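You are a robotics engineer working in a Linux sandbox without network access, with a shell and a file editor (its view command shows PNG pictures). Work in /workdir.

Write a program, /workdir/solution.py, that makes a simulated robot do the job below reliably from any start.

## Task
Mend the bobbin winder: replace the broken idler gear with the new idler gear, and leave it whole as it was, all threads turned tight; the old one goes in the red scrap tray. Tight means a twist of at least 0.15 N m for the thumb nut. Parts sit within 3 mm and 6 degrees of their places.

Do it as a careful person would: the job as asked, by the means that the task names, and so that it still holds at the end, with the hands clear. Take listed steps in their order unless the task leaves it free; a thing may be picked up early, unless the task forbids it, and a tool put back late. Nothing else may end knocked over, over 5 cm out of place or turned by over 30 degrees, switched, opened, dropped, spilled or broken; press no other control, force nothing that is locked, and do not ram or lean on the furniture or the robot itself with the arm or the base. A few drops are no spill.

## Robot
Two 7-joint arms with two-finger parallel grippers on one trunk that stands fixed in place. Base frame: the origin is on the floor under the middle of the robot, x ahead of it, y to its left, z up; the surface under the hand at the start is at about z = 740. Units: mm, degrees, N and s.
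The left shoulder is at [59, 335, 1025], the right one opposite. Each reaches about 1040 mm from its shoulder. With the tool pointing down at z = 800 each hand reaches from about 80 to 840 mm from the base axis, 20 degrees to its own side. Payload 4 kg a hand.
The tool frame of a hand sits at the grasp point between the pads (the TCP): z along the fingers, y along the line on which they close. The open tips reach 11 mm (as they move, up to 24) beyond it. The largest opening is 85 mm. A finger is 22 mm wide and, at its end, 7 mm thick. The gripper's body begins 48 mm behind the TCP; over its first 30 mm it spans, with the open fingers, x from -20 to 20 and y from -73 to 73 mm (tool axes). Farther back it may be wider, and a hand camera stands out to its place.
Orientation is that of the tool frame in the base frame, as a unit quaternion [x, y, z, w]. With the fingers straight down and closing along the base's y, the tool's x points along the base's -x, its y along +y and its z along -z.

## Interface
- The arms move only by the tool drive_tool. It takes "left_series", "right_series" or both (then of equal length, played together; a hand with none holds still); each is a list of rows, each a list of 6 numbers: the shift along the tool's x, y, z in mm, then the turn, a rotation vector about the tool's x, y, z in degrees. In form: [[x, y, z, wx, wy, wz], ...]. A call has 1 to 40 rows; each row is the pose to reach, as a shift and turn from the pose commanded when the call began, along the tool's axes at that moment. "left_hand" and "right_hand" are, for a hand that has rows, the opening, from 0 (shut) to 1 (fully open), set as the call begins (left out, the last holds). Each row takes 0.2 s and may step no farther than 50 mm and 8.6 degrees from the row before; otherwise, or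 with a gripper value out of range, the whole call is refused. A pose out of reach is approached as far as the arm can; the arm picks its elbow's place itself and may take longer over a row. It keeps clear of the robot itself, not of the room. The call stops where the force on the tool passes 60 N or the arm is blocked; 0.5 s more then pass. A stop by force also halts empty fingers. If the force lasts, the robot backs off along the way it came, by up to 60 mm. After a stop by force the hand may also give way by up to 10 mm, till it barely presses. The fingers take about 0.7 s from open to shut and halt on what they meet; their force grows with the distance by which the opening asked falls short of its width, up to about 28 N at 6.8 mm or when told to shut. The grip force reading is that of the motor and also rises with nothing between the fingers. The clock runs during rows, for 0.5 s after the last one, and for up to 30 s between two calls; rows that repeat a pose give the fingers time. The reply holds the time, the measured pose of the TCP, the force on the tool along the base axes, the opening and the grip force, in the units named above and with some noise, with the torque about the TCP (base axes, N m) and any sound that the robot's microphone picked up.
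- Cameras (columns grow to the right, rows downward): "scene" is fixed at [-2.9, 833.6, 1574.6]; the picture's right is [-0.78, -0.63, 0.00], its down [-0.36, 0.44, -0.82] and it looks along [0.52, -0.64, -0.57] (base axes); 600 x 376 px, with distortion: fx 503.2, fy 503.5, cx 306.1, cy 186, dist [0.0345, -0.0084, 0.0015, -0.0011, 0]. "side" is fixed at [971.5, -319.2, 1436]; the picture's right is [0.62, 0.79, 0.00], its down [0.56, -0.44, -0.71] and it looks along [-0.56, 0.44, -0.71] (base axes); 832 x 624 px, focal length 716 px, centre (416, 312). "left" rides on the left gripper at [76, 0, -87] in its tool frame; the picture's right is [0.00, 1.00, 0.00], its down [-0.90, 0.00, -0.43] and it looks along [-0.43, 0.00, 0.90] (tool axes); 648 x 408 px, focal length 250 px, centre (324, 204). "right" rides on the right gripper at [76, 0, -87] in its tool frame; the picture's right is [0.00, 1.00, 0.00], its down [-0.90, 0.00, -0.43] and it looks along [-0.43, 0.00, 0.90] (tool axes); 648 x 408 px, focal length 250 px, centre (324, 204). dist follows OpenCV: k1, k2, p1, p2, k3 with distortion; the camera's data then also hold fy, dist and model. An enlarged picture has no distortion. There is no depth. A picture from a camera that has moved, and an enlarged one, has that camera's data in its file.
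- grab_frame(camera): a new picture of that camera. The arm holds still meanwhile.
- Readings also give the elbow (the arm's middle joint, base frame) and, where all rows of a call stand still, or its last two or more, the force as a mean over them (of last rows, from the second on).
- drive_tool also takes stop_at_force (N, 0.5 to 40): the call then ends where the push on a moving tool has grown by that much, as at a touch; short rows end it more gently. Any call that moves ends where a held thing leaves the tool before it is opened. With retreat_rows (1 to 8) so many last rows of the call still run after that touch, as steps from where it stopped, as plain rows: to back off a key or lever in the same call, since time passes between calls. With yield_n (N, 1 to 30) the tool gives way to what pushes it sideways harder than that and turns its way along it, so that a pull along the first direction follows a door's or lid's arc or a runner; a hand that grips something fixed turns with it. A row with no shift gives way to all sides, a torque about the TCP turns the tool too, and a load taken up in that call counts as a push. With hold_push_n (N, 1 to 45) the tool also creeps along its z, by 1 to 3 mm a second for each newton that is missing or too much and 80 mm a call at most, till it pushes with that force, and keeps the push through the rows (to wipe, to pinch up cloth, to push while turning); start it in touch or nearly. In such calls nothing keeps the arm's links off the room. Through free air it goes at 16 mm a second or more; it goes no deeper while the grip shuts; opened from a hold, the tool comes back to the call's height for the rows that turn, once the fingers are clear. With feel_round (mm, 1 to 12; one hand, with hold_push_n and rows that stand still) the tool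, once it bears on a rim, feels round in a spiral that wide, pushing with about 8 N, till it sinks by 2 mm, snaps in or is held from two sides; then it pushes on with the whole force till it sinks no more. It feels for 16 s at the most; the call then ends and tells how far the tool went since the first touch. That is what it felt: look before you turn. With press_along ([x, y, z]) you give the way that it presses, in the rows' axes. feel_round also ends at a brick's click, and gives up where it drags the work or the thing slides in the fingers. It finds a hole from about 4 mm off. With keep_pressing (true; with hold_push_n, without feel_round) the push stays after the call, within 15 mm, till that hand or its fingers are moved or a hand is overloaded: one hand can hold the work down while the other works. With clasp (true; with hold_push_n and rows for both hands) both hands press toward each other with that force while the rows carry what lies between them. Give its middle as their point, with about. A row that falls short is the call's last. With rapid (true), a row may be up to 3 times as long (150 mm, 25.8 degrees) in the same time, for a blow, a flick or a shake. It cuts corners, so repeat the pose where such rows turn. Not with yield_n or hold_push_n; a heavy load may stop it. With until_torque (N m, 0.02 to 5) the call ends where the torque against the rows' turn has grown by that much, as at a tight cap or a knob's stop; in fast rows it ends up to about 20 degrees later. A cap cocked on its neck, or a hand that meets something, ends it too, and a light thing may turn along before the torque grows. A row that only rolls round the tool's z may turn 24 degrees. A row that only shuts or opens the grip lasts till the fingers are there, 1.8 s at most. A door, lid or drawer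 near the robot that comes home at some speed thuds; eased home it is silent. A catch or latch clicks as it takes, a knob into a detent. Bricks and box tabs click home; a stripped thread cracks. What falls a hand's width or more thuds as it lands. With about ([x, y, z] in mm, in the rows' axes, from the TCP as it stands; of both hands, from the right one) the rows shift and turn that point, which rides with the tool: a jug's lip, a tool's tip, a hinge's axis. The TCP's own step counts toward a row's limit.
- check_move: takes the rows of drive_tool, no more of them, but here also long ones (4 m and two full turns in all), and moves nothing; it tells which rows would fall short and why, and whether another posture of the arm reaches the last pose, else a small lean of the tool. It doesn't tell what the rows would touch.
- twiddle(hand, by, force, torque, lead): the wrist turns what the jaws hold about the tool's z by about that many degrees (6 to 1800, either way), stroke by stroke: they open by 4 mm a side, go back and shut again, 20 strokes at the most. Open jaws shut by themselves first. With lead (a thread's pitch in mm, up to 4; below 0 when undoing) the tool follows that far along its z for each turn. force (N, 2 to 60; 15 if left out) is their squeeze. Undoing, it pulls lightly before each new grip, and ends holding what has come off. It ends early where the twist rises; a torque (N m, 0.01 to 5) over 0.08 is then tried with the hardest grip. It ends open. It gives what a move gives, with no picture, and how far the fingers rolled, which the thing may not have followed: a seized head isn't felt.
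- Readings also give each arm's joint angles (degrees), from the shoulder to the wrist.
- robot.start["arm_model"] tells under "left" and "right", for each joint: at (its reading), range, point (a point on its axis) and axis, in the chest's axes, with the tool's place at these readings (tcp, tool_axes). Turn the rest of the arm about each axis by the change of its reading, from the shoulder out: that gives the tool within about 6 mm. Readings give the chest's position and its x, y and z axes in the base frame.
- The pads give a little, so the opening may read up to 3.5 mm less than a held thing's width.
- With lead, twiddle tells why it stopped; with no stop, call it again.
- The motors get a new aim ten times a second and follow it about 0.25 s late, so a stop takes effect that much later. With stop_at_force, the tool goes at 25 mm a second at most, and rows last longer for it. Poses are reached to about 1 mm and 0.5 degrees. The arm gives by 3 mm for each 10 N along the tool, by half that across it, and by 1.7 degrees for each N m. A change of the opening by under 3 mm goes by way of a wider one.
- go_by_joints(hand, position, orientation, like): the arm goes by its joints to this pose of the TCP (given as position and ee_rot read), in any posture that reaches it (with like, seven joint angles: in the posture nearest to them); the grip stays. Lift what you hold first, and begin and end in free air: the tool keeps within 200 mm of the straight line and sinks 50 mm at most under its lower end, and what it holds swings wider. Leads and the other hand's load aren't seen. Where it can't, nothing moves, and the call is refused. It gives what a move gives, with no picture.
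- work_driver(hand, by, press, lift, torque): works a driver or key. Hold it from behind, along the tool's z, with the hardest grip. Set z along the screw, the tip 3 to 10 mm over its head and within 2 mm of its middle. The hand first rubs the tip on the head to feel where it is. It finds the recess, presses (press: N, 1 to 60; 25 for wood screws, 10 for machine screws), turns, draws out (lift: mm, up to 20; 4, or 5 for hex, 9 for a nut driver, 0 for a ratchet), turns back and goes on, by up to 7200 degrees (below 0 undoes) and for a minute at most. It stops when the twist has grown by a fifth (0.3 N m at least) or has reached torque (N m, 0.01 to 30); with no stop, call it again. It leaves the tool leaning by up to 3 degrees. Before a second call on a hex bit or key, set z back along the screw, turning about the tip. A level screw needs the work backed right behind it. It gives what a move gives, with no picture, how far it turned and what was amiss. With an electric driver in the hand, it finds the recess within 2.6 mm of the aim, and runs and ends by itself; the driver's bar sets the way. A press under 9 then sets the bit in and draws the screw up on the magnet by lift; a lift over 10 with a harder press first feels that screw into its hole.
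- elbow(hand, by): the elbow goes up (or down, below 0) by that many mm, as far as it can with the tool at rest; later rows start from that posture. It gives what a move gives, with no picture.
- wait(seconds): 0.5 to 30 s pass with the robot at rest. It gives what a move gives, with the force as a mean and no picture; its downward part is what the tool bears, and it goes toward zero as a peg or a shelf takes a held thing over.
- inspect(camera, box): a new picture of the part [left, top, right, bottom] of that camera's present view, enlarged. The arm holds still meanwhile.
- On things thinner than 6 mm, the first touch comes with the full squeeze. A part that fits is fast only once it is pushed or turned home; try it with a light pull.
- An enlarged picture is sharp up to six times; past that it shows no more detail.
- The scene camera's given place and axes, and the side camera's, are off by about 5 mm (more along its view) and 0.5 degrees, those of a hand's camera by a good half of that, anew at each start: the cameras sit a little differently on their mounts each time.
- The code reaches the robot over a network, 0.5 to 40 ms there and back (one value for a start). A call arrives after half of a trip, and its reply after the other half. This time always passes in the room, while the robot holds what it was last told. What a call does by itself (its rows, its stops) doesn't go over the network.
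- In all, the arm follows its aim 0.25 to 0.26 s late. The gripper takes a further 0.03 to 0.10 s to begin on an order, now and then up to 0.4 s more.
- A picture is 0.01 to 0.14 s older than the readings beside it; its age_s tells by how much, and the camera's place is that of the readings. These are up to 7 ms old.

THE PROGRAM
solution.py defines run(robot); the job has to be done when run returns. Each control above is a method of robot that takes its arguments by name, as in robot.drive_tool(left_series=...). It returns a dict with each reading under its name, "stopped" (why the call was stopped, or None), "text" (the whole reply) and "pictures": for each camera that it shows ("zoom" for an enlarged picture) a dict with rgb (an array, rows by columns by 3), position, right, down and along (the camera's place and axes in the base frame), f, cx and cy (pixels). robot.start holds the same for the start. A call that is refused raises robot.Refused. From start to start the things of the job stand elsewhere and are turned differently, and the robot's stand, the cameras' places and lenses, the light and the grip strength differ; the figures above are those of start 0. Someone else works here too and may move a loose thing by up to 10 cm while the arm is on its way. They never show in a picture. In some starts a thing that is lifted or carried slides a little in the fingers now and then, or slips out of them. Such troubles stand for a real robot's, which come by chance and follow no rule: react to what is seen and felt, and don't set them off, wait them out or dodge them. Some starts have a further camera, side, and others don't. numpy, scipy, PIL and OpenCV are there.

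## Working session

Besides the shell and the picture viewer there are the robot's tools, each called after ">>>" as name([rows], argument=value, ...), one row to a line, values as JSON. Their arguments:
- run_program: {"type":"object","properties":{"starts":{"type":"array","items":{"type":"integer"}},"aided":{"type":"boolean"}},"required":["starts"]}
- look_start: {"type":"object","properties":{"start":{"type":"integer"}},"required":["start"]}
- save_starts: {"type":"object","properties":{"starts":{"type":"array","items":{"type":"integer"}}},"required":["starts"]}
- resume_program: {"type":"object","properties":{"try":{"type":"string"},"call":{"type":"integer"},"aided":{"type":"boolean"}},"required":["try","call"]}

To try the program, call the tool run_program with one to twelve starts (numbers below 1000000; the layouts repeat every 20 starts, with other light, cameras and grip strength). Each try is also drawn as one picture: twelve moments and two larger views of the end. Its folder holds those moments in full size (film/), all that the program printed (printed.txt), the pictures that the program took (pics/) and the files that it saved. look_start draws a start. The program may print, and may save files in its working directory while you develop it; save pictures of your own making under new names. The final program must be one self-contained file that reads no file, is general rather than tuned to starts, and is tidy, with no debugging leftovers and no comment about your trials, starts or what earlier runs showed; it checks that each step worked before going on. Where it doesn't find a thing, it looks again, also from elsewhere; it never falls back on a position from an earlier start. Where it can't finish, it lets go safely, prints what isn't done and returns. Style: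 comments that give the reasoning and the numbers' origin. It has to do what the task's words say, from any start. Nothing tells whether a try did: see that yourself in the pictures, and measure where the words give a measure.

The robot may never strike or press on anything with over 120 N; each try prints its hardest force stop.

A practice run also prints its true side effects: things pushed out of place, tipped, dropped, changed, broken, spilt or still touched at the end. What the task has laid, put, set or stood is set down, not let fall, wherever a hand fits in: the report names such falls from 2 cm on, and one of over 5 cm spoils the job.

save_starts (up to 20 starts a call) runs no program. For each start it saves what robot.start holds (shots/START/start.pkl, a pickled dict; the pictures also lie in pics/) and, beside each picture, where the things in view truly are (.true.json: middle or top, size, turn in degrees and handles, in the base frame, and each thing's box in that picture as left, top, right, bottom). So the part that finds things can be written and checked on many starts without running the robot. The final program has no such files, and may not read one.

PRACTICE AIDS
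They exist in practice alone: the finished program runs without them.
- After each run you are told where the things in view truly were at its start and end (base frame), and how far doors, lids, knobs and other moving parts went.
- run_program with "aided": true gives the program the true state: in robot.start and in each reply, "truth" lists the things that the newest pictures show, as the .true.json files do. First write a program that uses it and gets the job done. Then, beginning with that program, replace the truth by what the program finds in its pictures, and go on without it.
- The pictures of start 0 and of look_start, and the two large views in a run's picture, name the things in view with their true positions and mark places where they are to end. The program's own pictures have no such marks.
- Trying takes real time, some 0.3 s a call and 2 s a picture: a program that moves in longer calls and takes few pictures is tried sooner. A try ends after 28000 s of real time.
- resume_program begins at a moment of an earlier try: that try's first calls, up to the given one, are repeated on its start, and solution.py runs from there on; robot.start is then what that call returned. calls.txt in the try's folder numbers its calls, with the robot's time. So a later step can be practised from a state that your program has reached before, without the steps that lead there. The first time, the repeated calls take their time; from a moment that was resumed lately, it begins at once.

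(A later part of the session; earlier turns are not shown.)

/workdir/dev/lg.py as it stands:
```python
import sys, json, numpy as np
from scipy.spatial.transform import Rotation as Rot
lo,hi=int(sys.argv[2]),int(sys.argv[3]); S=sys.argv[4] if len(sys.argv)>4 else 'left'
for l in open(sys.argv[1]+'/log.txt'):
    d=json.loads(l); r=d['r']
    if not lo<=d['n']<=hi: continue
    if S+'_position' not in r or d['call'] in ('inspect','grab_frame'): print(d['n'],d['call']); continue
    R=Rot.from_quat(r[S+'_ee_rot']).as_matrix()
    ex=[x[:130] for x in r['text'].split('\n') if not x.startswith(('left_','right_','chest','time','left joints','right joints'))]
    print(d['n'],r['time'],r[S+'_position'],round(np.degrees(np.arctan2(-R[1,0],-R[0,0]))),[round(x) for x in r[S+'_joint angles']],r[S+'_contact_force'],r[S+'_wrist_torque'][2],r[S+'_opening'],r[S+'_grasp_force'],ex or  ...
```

View /workdir/v/a.jpg

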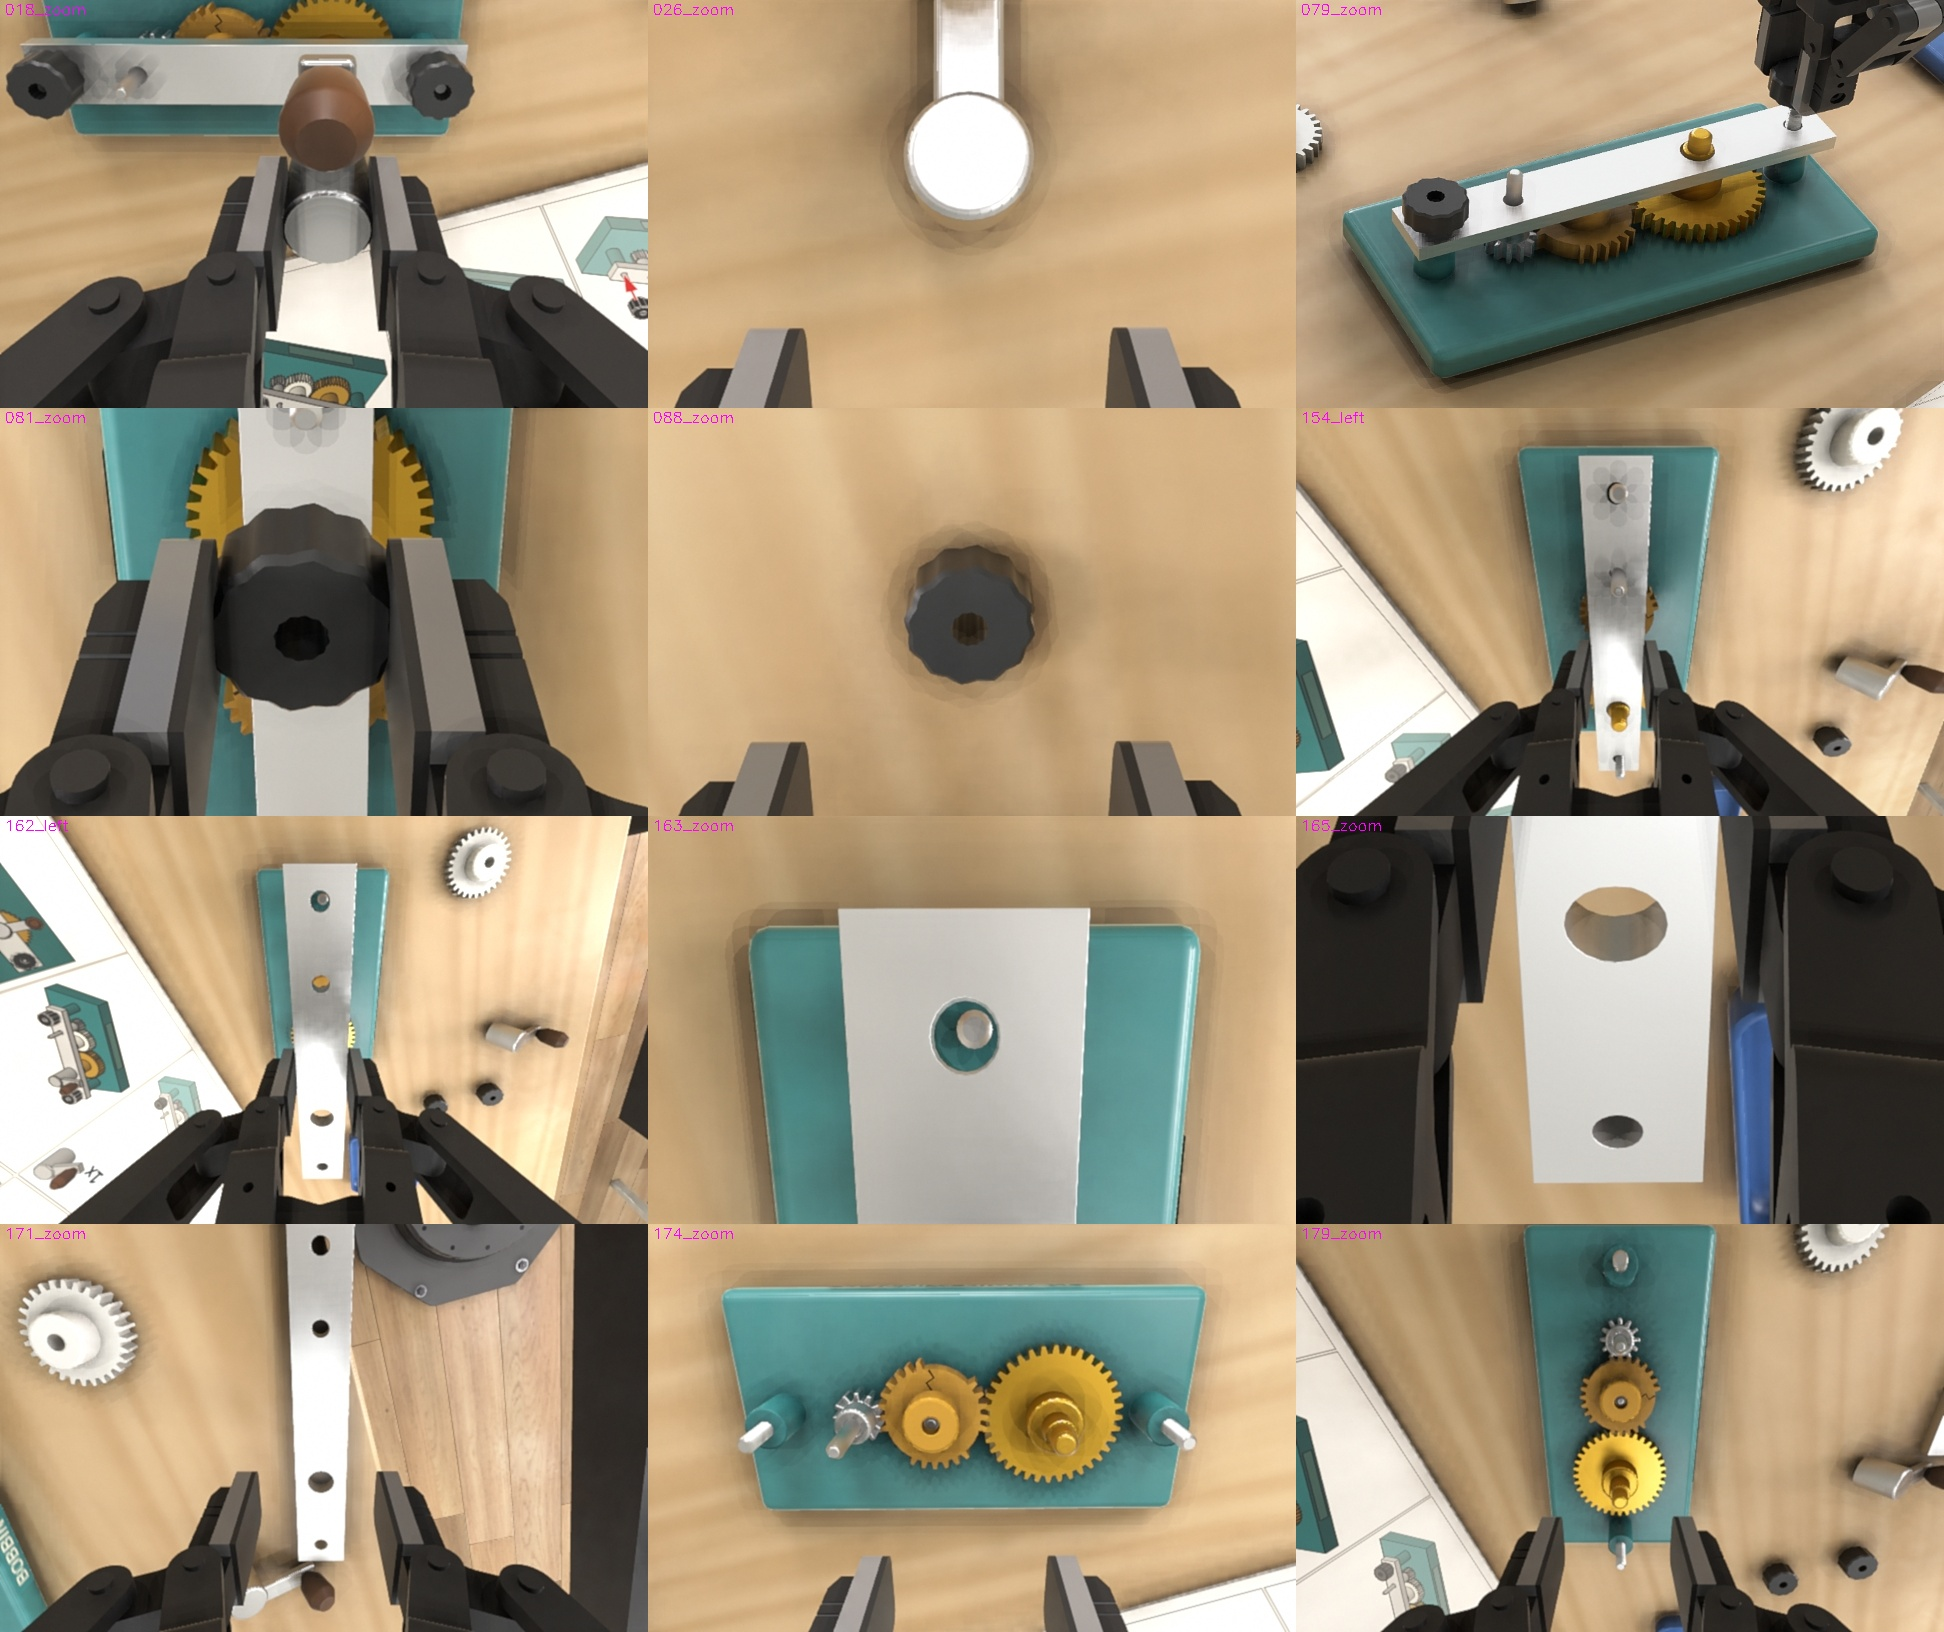

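View /workdir/v/b.jpg

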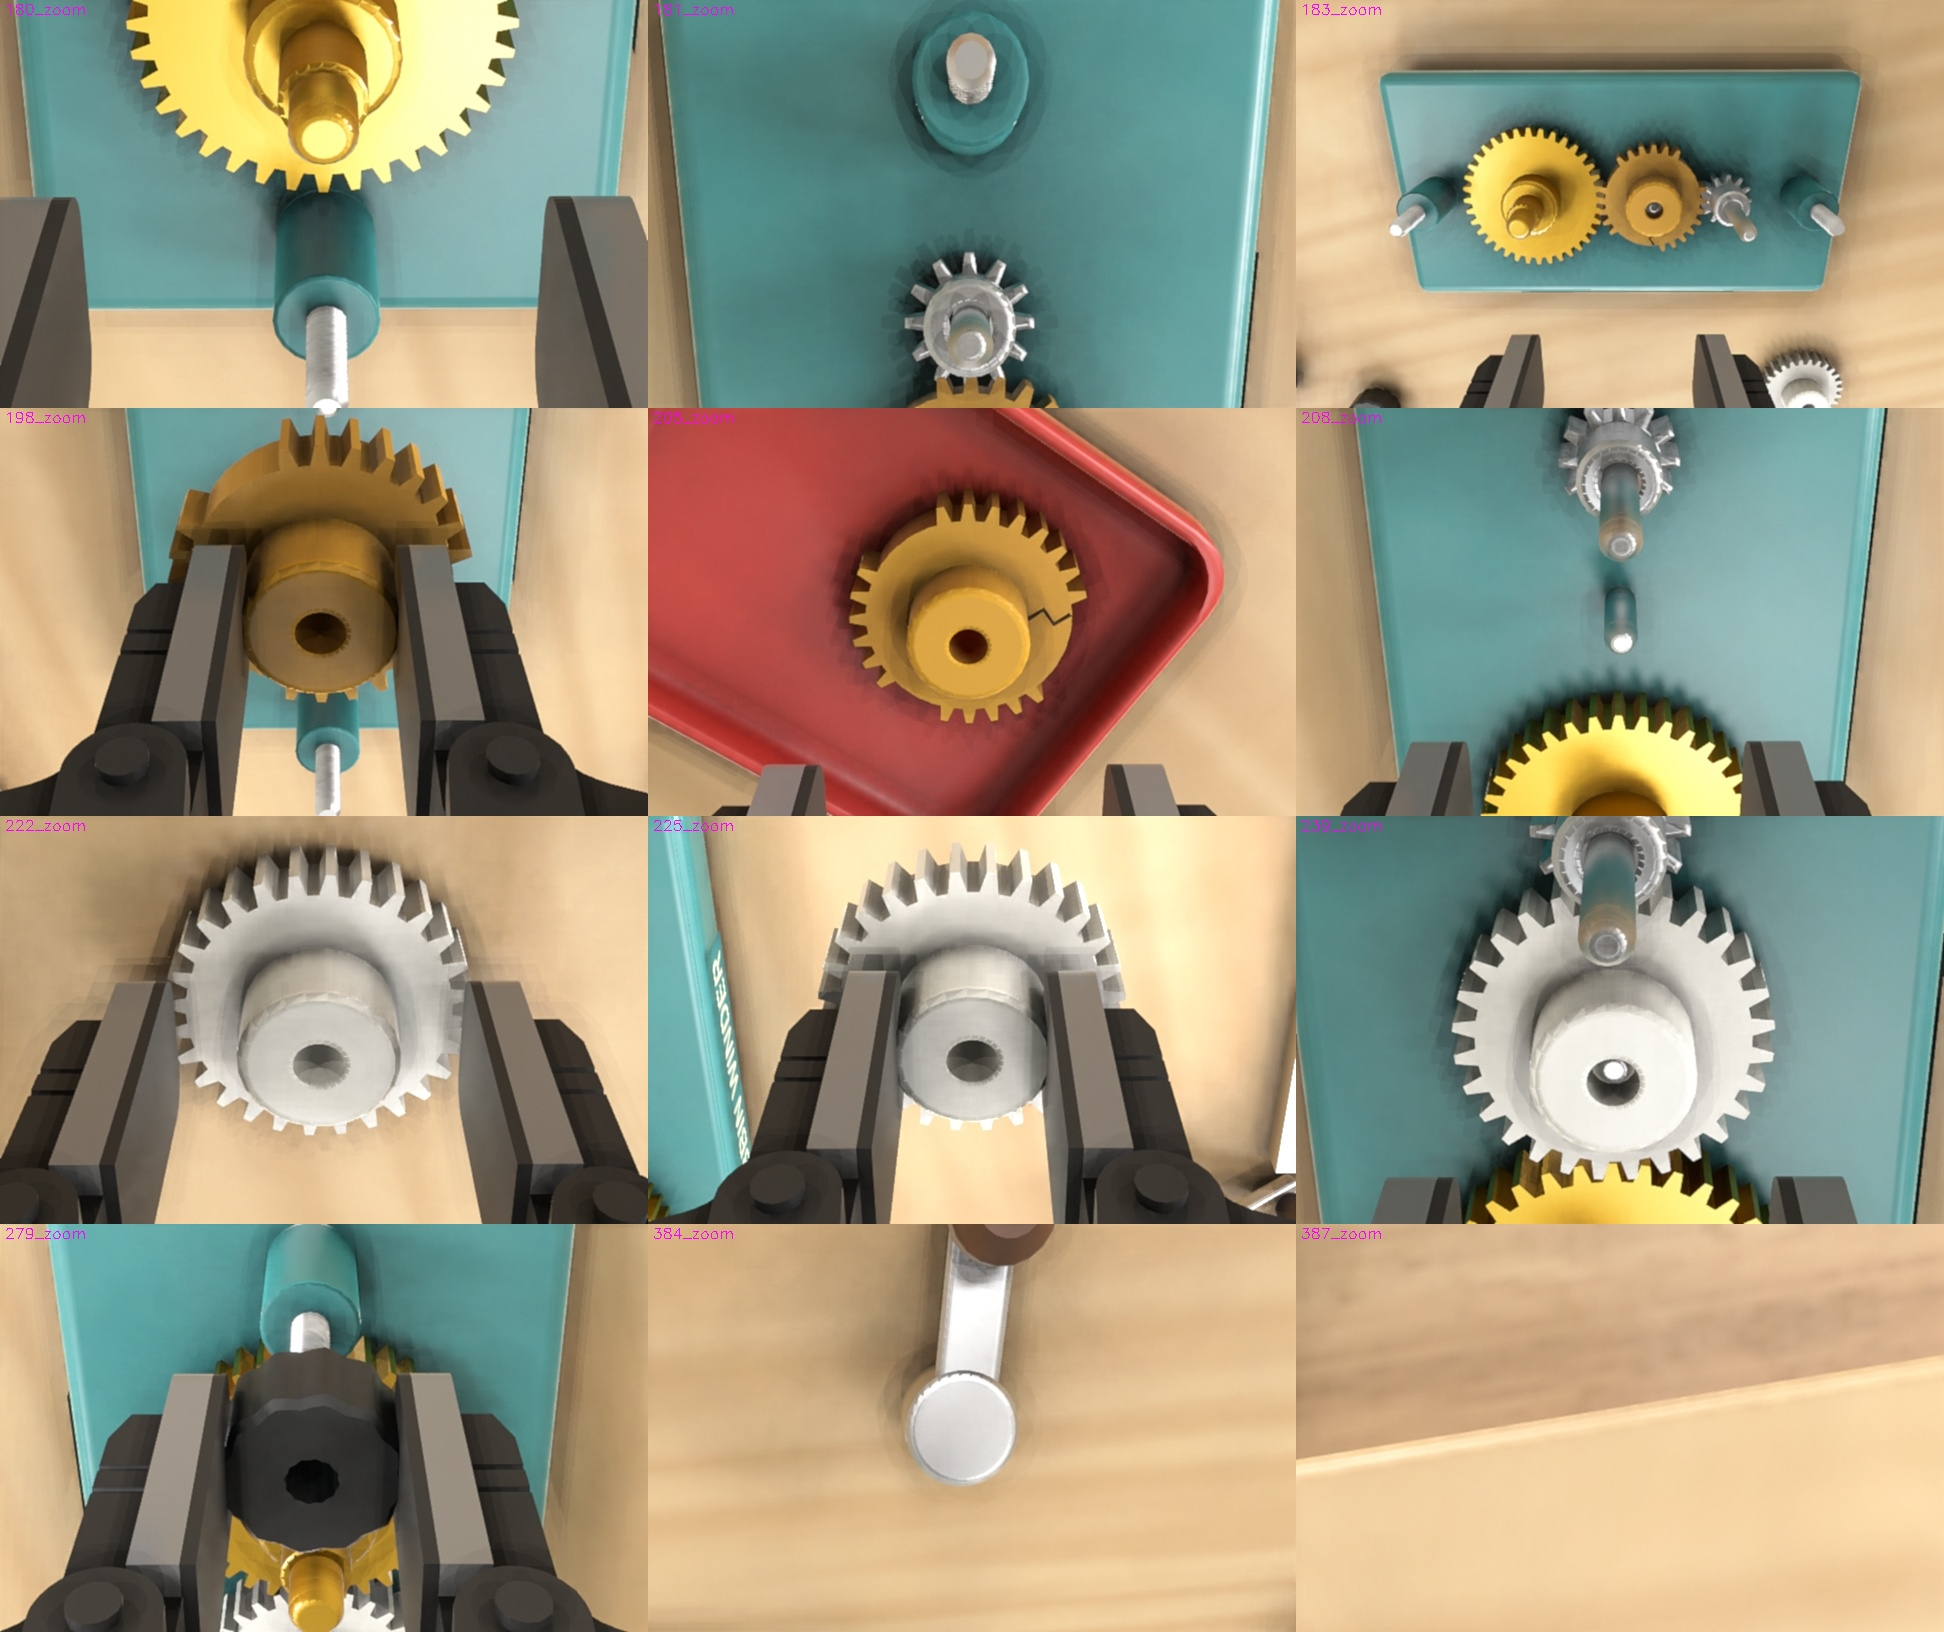

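View /workdir/v/c.jpg

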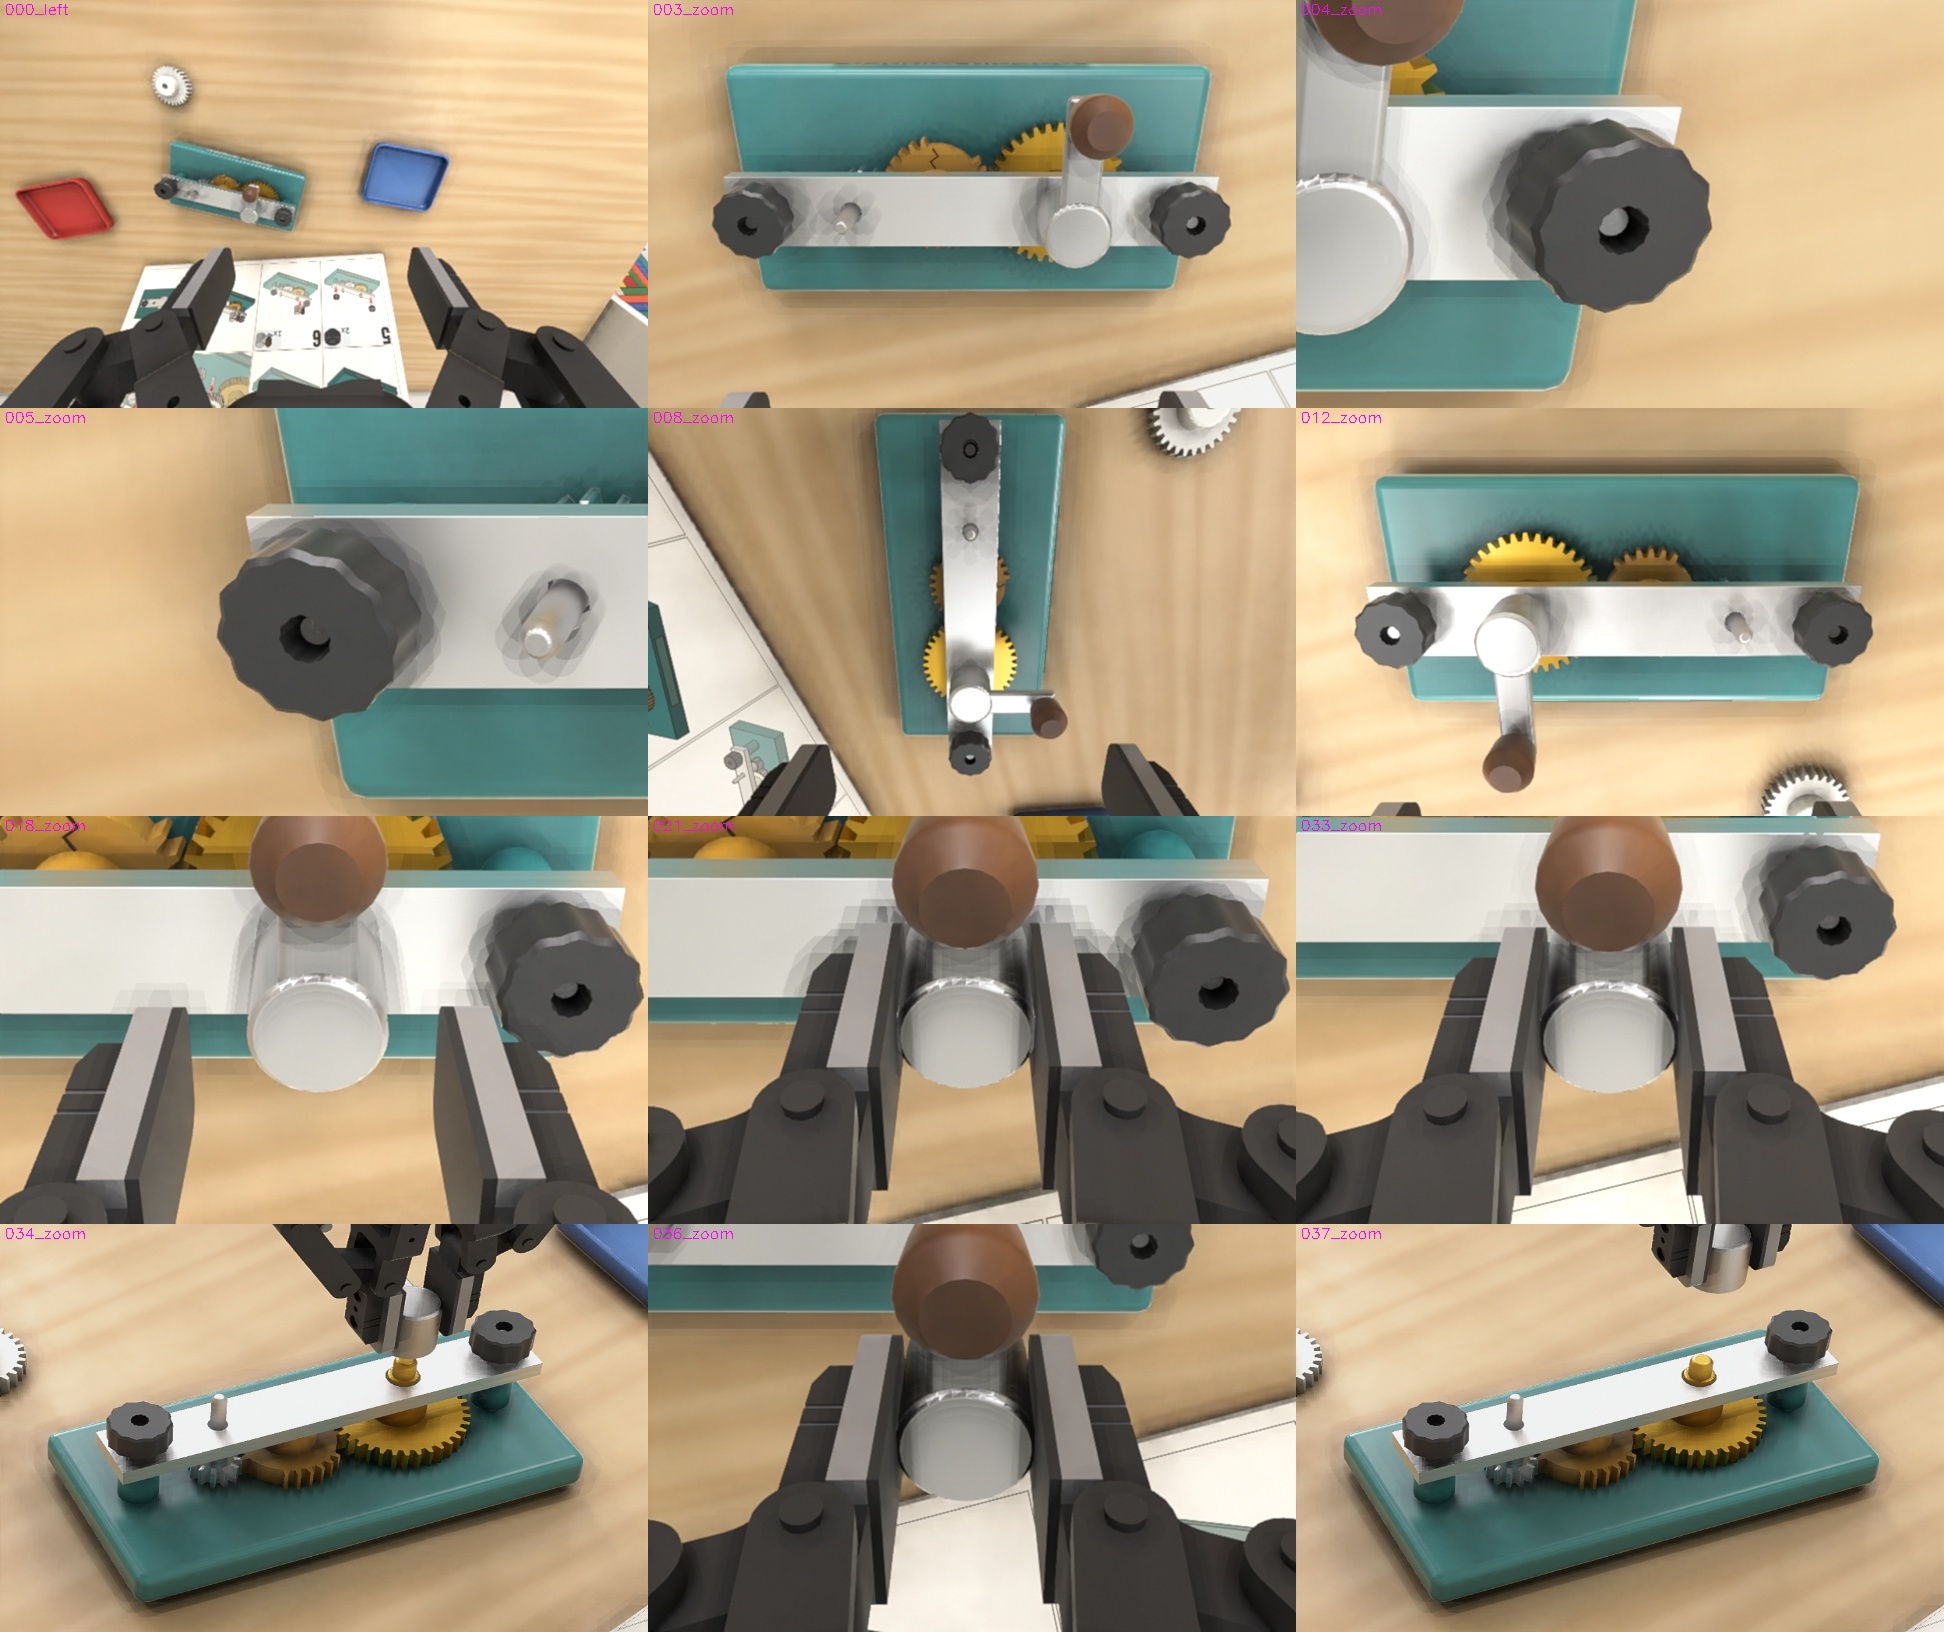

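```bash
cd /workdir; python - <<'E'
import cv2,numpy as np
ims=[cv2.resize(cv2.imread(f'shots/{i}/pics/000_left.png'),(486,306),interpolation=cv2.INTER_AREA) for i in range(20)]
for i,m in enumerate(ims): cv2.putText(m,str(i),(4,20),0,.7,(255,0,255),2)
cv2.imwrite('v/a.jpg',np.vstack([np.hstack(ims[r:r+4]) for r in range(0,20,4)]))
ims=[cv2.resize(cv2.imread(f'shots/{i}/pics/000_scene.png'),(486,306),interpolation=cv2.INTER_AREA) for i in range(20)]
for i,m in enumerate(ims): cv2.putText(m,str(i),(4,20),0,.7,(255,0,255),2)
cv2.imwrite('v/b.jpg',np.vstack([np.hstack(ims[r:r+4]) for r in range(0,20,4)]))
E
grep -n -A1 -E "tighten|plate" runs/008_start0/notes.txt | cut -c1-260 | head -70; python dev/lg.py runs/008_start0 14 24
```

```text
7:20 plate t 330.4 cmd [320.  119.6 764.7] pos [320.8, 119.1, 764.7] yaw 74.6 F [-0.5, -0.4, 1.1] Tz -0.01 o 25.8 gf 27.7  
8-28 over studs t 338.4 cmd [550.1 119.9 842. ] pos [548.6, 117.0, 841.1] yaw 74.5 F [0.1, -0.3, 0.1] Tz 0.01 o 0.0 gf 22.7  
9:     [('bridge plate', [200.0, 123.0, 50.0], 70.0, 178, [44.0, 56.0])]
10-30 down t 341.3 cmd [550.1 119.9 808. ] pos [548.8, 117.3, 807.8] yaw 74.5 F [0.2, -0.4, 1.8] Tz 0.01 o 0.0 gf 18.5  
11:     [('bridge plate', [200.0, 123.0, 50.0], 70.0, 180, [45.0, 54.0]), ('bobbin winder bed', [547.0, 114.0, 773.0], -105.0, 0, [740.0, 806.0])]
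12:     [('bridge plate', [200.0, 123.0, 50.0], 70.0, 179, [45.0, 55.0])]
13-41 nut t 354.5 cmd [402.6 282.6 771.7] pos [401.4, 279.9, 770.6] yaw -105.8 F [0.7, -0.7, 0.2] Tz -0.01 o 22.1 gf 27.3  
--
35:75 tighten t 445.0 cmd [569.1 191.8 824.4] pos [567.7, 189.1, 824.1] yaw 86.1 F [-0.2, -1.2, 0.3] Tz 0.09 o 22.0 gf 27.5  
36-[0.01, -0.01, 0.09]
--
38:76 tighten t 446.3 cmd [569.1 191.8 824.4] pos [567.7, 189.1, 824.1] yaw 83.4 F [0.0, -0.7, 0.5] Tz 0.13 o 22.0 gf 27.9  
39-[-0.01, 0.01, 0.13]
--
41:77 tighten t 447.6 cmd [569.1 191.8 824.4] pos [567.8, 189.1, 824.1] yaw 80.4 F [-0.6, -0.7, 0.0] Tz 0.18 o 22.0 gf 27.5  
42-[0.03, -0.03, 0.18]
--
44:78 tighten t 448.9 cmd [569.1 191.8 824.4] pos [567.8, 189.1, 824.0] yaw 77.2 F [-0.1, -1.6, -0.1] Tz 0.16 o 22.0 gf 27.8  
45-[-0.01, 0.05, 0.16]
--
47:79 tighten t 450.2 cmd [569.1 191.8 824.4] pos [567.8, 189.0, 824.0] yaw 74.0 F [0.3, 0.5, 0.3] Tz 0.11 o 22.0 gf 28.0  
48-[0.03, -0.04, 0.11]
--
75:128 tighten t 576.2 cmd [529.8  45.1 830.1] pos [528.5, 41.4, 830.4] yaw 88.2 F [0.1, 0.0, -0.9] Tz 0.13 o 22.1 gf 27.8  
76-[0.01, 0.01, 0.13]
--
78:129 tighten t 577.5 cmd [529.8  45.1 830.1] pos [528.5, 41.4, 830.3] yaw 85.4 F [0.9, 0.5, -0.4] Tz 0.12 o 22.1 gf 27.5  
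79-[-0.04, 0.0, 0.12]
--
81:130 tighten t 578.8 cmd [529.8  45.1 830.1] pos [528.5, 41.4, 830.3] yaw 82.5 F [-0.7, -0.3, 1.1] Tz 0.11 o 22.1 gf 27.7  
82-[-0.03, 0.0, 0.11]
--
84:131 tighten t 580.1 cmd [529.8  45.1 830.1] pos [528.5, 41.4, 830.3] yaw 79.4 F [0.4, -0.8, -0.3] Tz 0.23 o 22.1 gf 28.0  
85-[0.0, 0.01, 0.23]
--
87:132 tighten t 581.4 cmd [529.8  45.1 830.1] pos [528.4, 41.4, 830.3] yaw 76.4 F [0.2, -0.7, -0.4] Tz 0.14 o 22.1 gf 27.2  
88-[-0.02, 0.03, 0.14]
14 325.3 [319.7, 119.2, 791.0] 74 [53, 31, 19, 127, -22, 25, 89] [0.0, 0.4, 0.3] 0.01 37.4 0.1  
15 326.6 [321.2, 118.6, 764.5] 75 [50, 35, 15, 128, -25, 20, 92] [-0.5, 1.1, 0.2] -0.02 37.4 0.1  
16 327.3 [319.9, 119.6, 764.5] 74 [50, 35, 15, 128, -25, 20, 92] [-0.9, 0.1, -0.4] -0.01 37.4 0.0  
17 328.0 [319.8, 119.9, 765.7] 74 [50, 34, 15, 128, -25, 20, 92] [-0.1, -0.1, -0.2] -0.03 37.4 0.1  
18 328.7 [320.1, 119.8, 764.6] 74 [50, 35, 15, 128, -25, 20, 92] [-0.2, -0.4, 0.1] -0.01 37.4 0.0  
19 329.4 [320.7, 119.0, 764.6] 74 [50, 35, 15, 128, -25, 20, 91] [-0.7, -0.2, -0.2] 0.03 37.4 0.1  
20 330.4 [320.8, 119.1, 764.7] 75 [50, 35, 15, 128, -25, 20, 91] [-0.5, -0.4, 1.1] -0.01 25.8 27.7  
21 331.5 [320.1, 118.5, 872.8] 74 [60, 20, 27, 122, -13, 41, 81] [0.2, 0.1, -0.3] 0.02 12.0 1.9  
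22 332.5 [367.0, 116.6, 874.0] 75 [54, 23, 25, 115, -14, 44, 85] [-1.3, 0.2, -0.3] 0.01 0.0 22.4 ['heard: thud, thud', 'stopped in row 3 (left hand): the held thing left the tool; the commanded pose is now the measured one'] 
23 grab_frame
24 334.8 [546.4, 113.2, 840.9] 74 [38, 43, 24, 86, -19, 56, 97] [0.6, 0.5, 0.0] 0.02 0.0 22.1  
```

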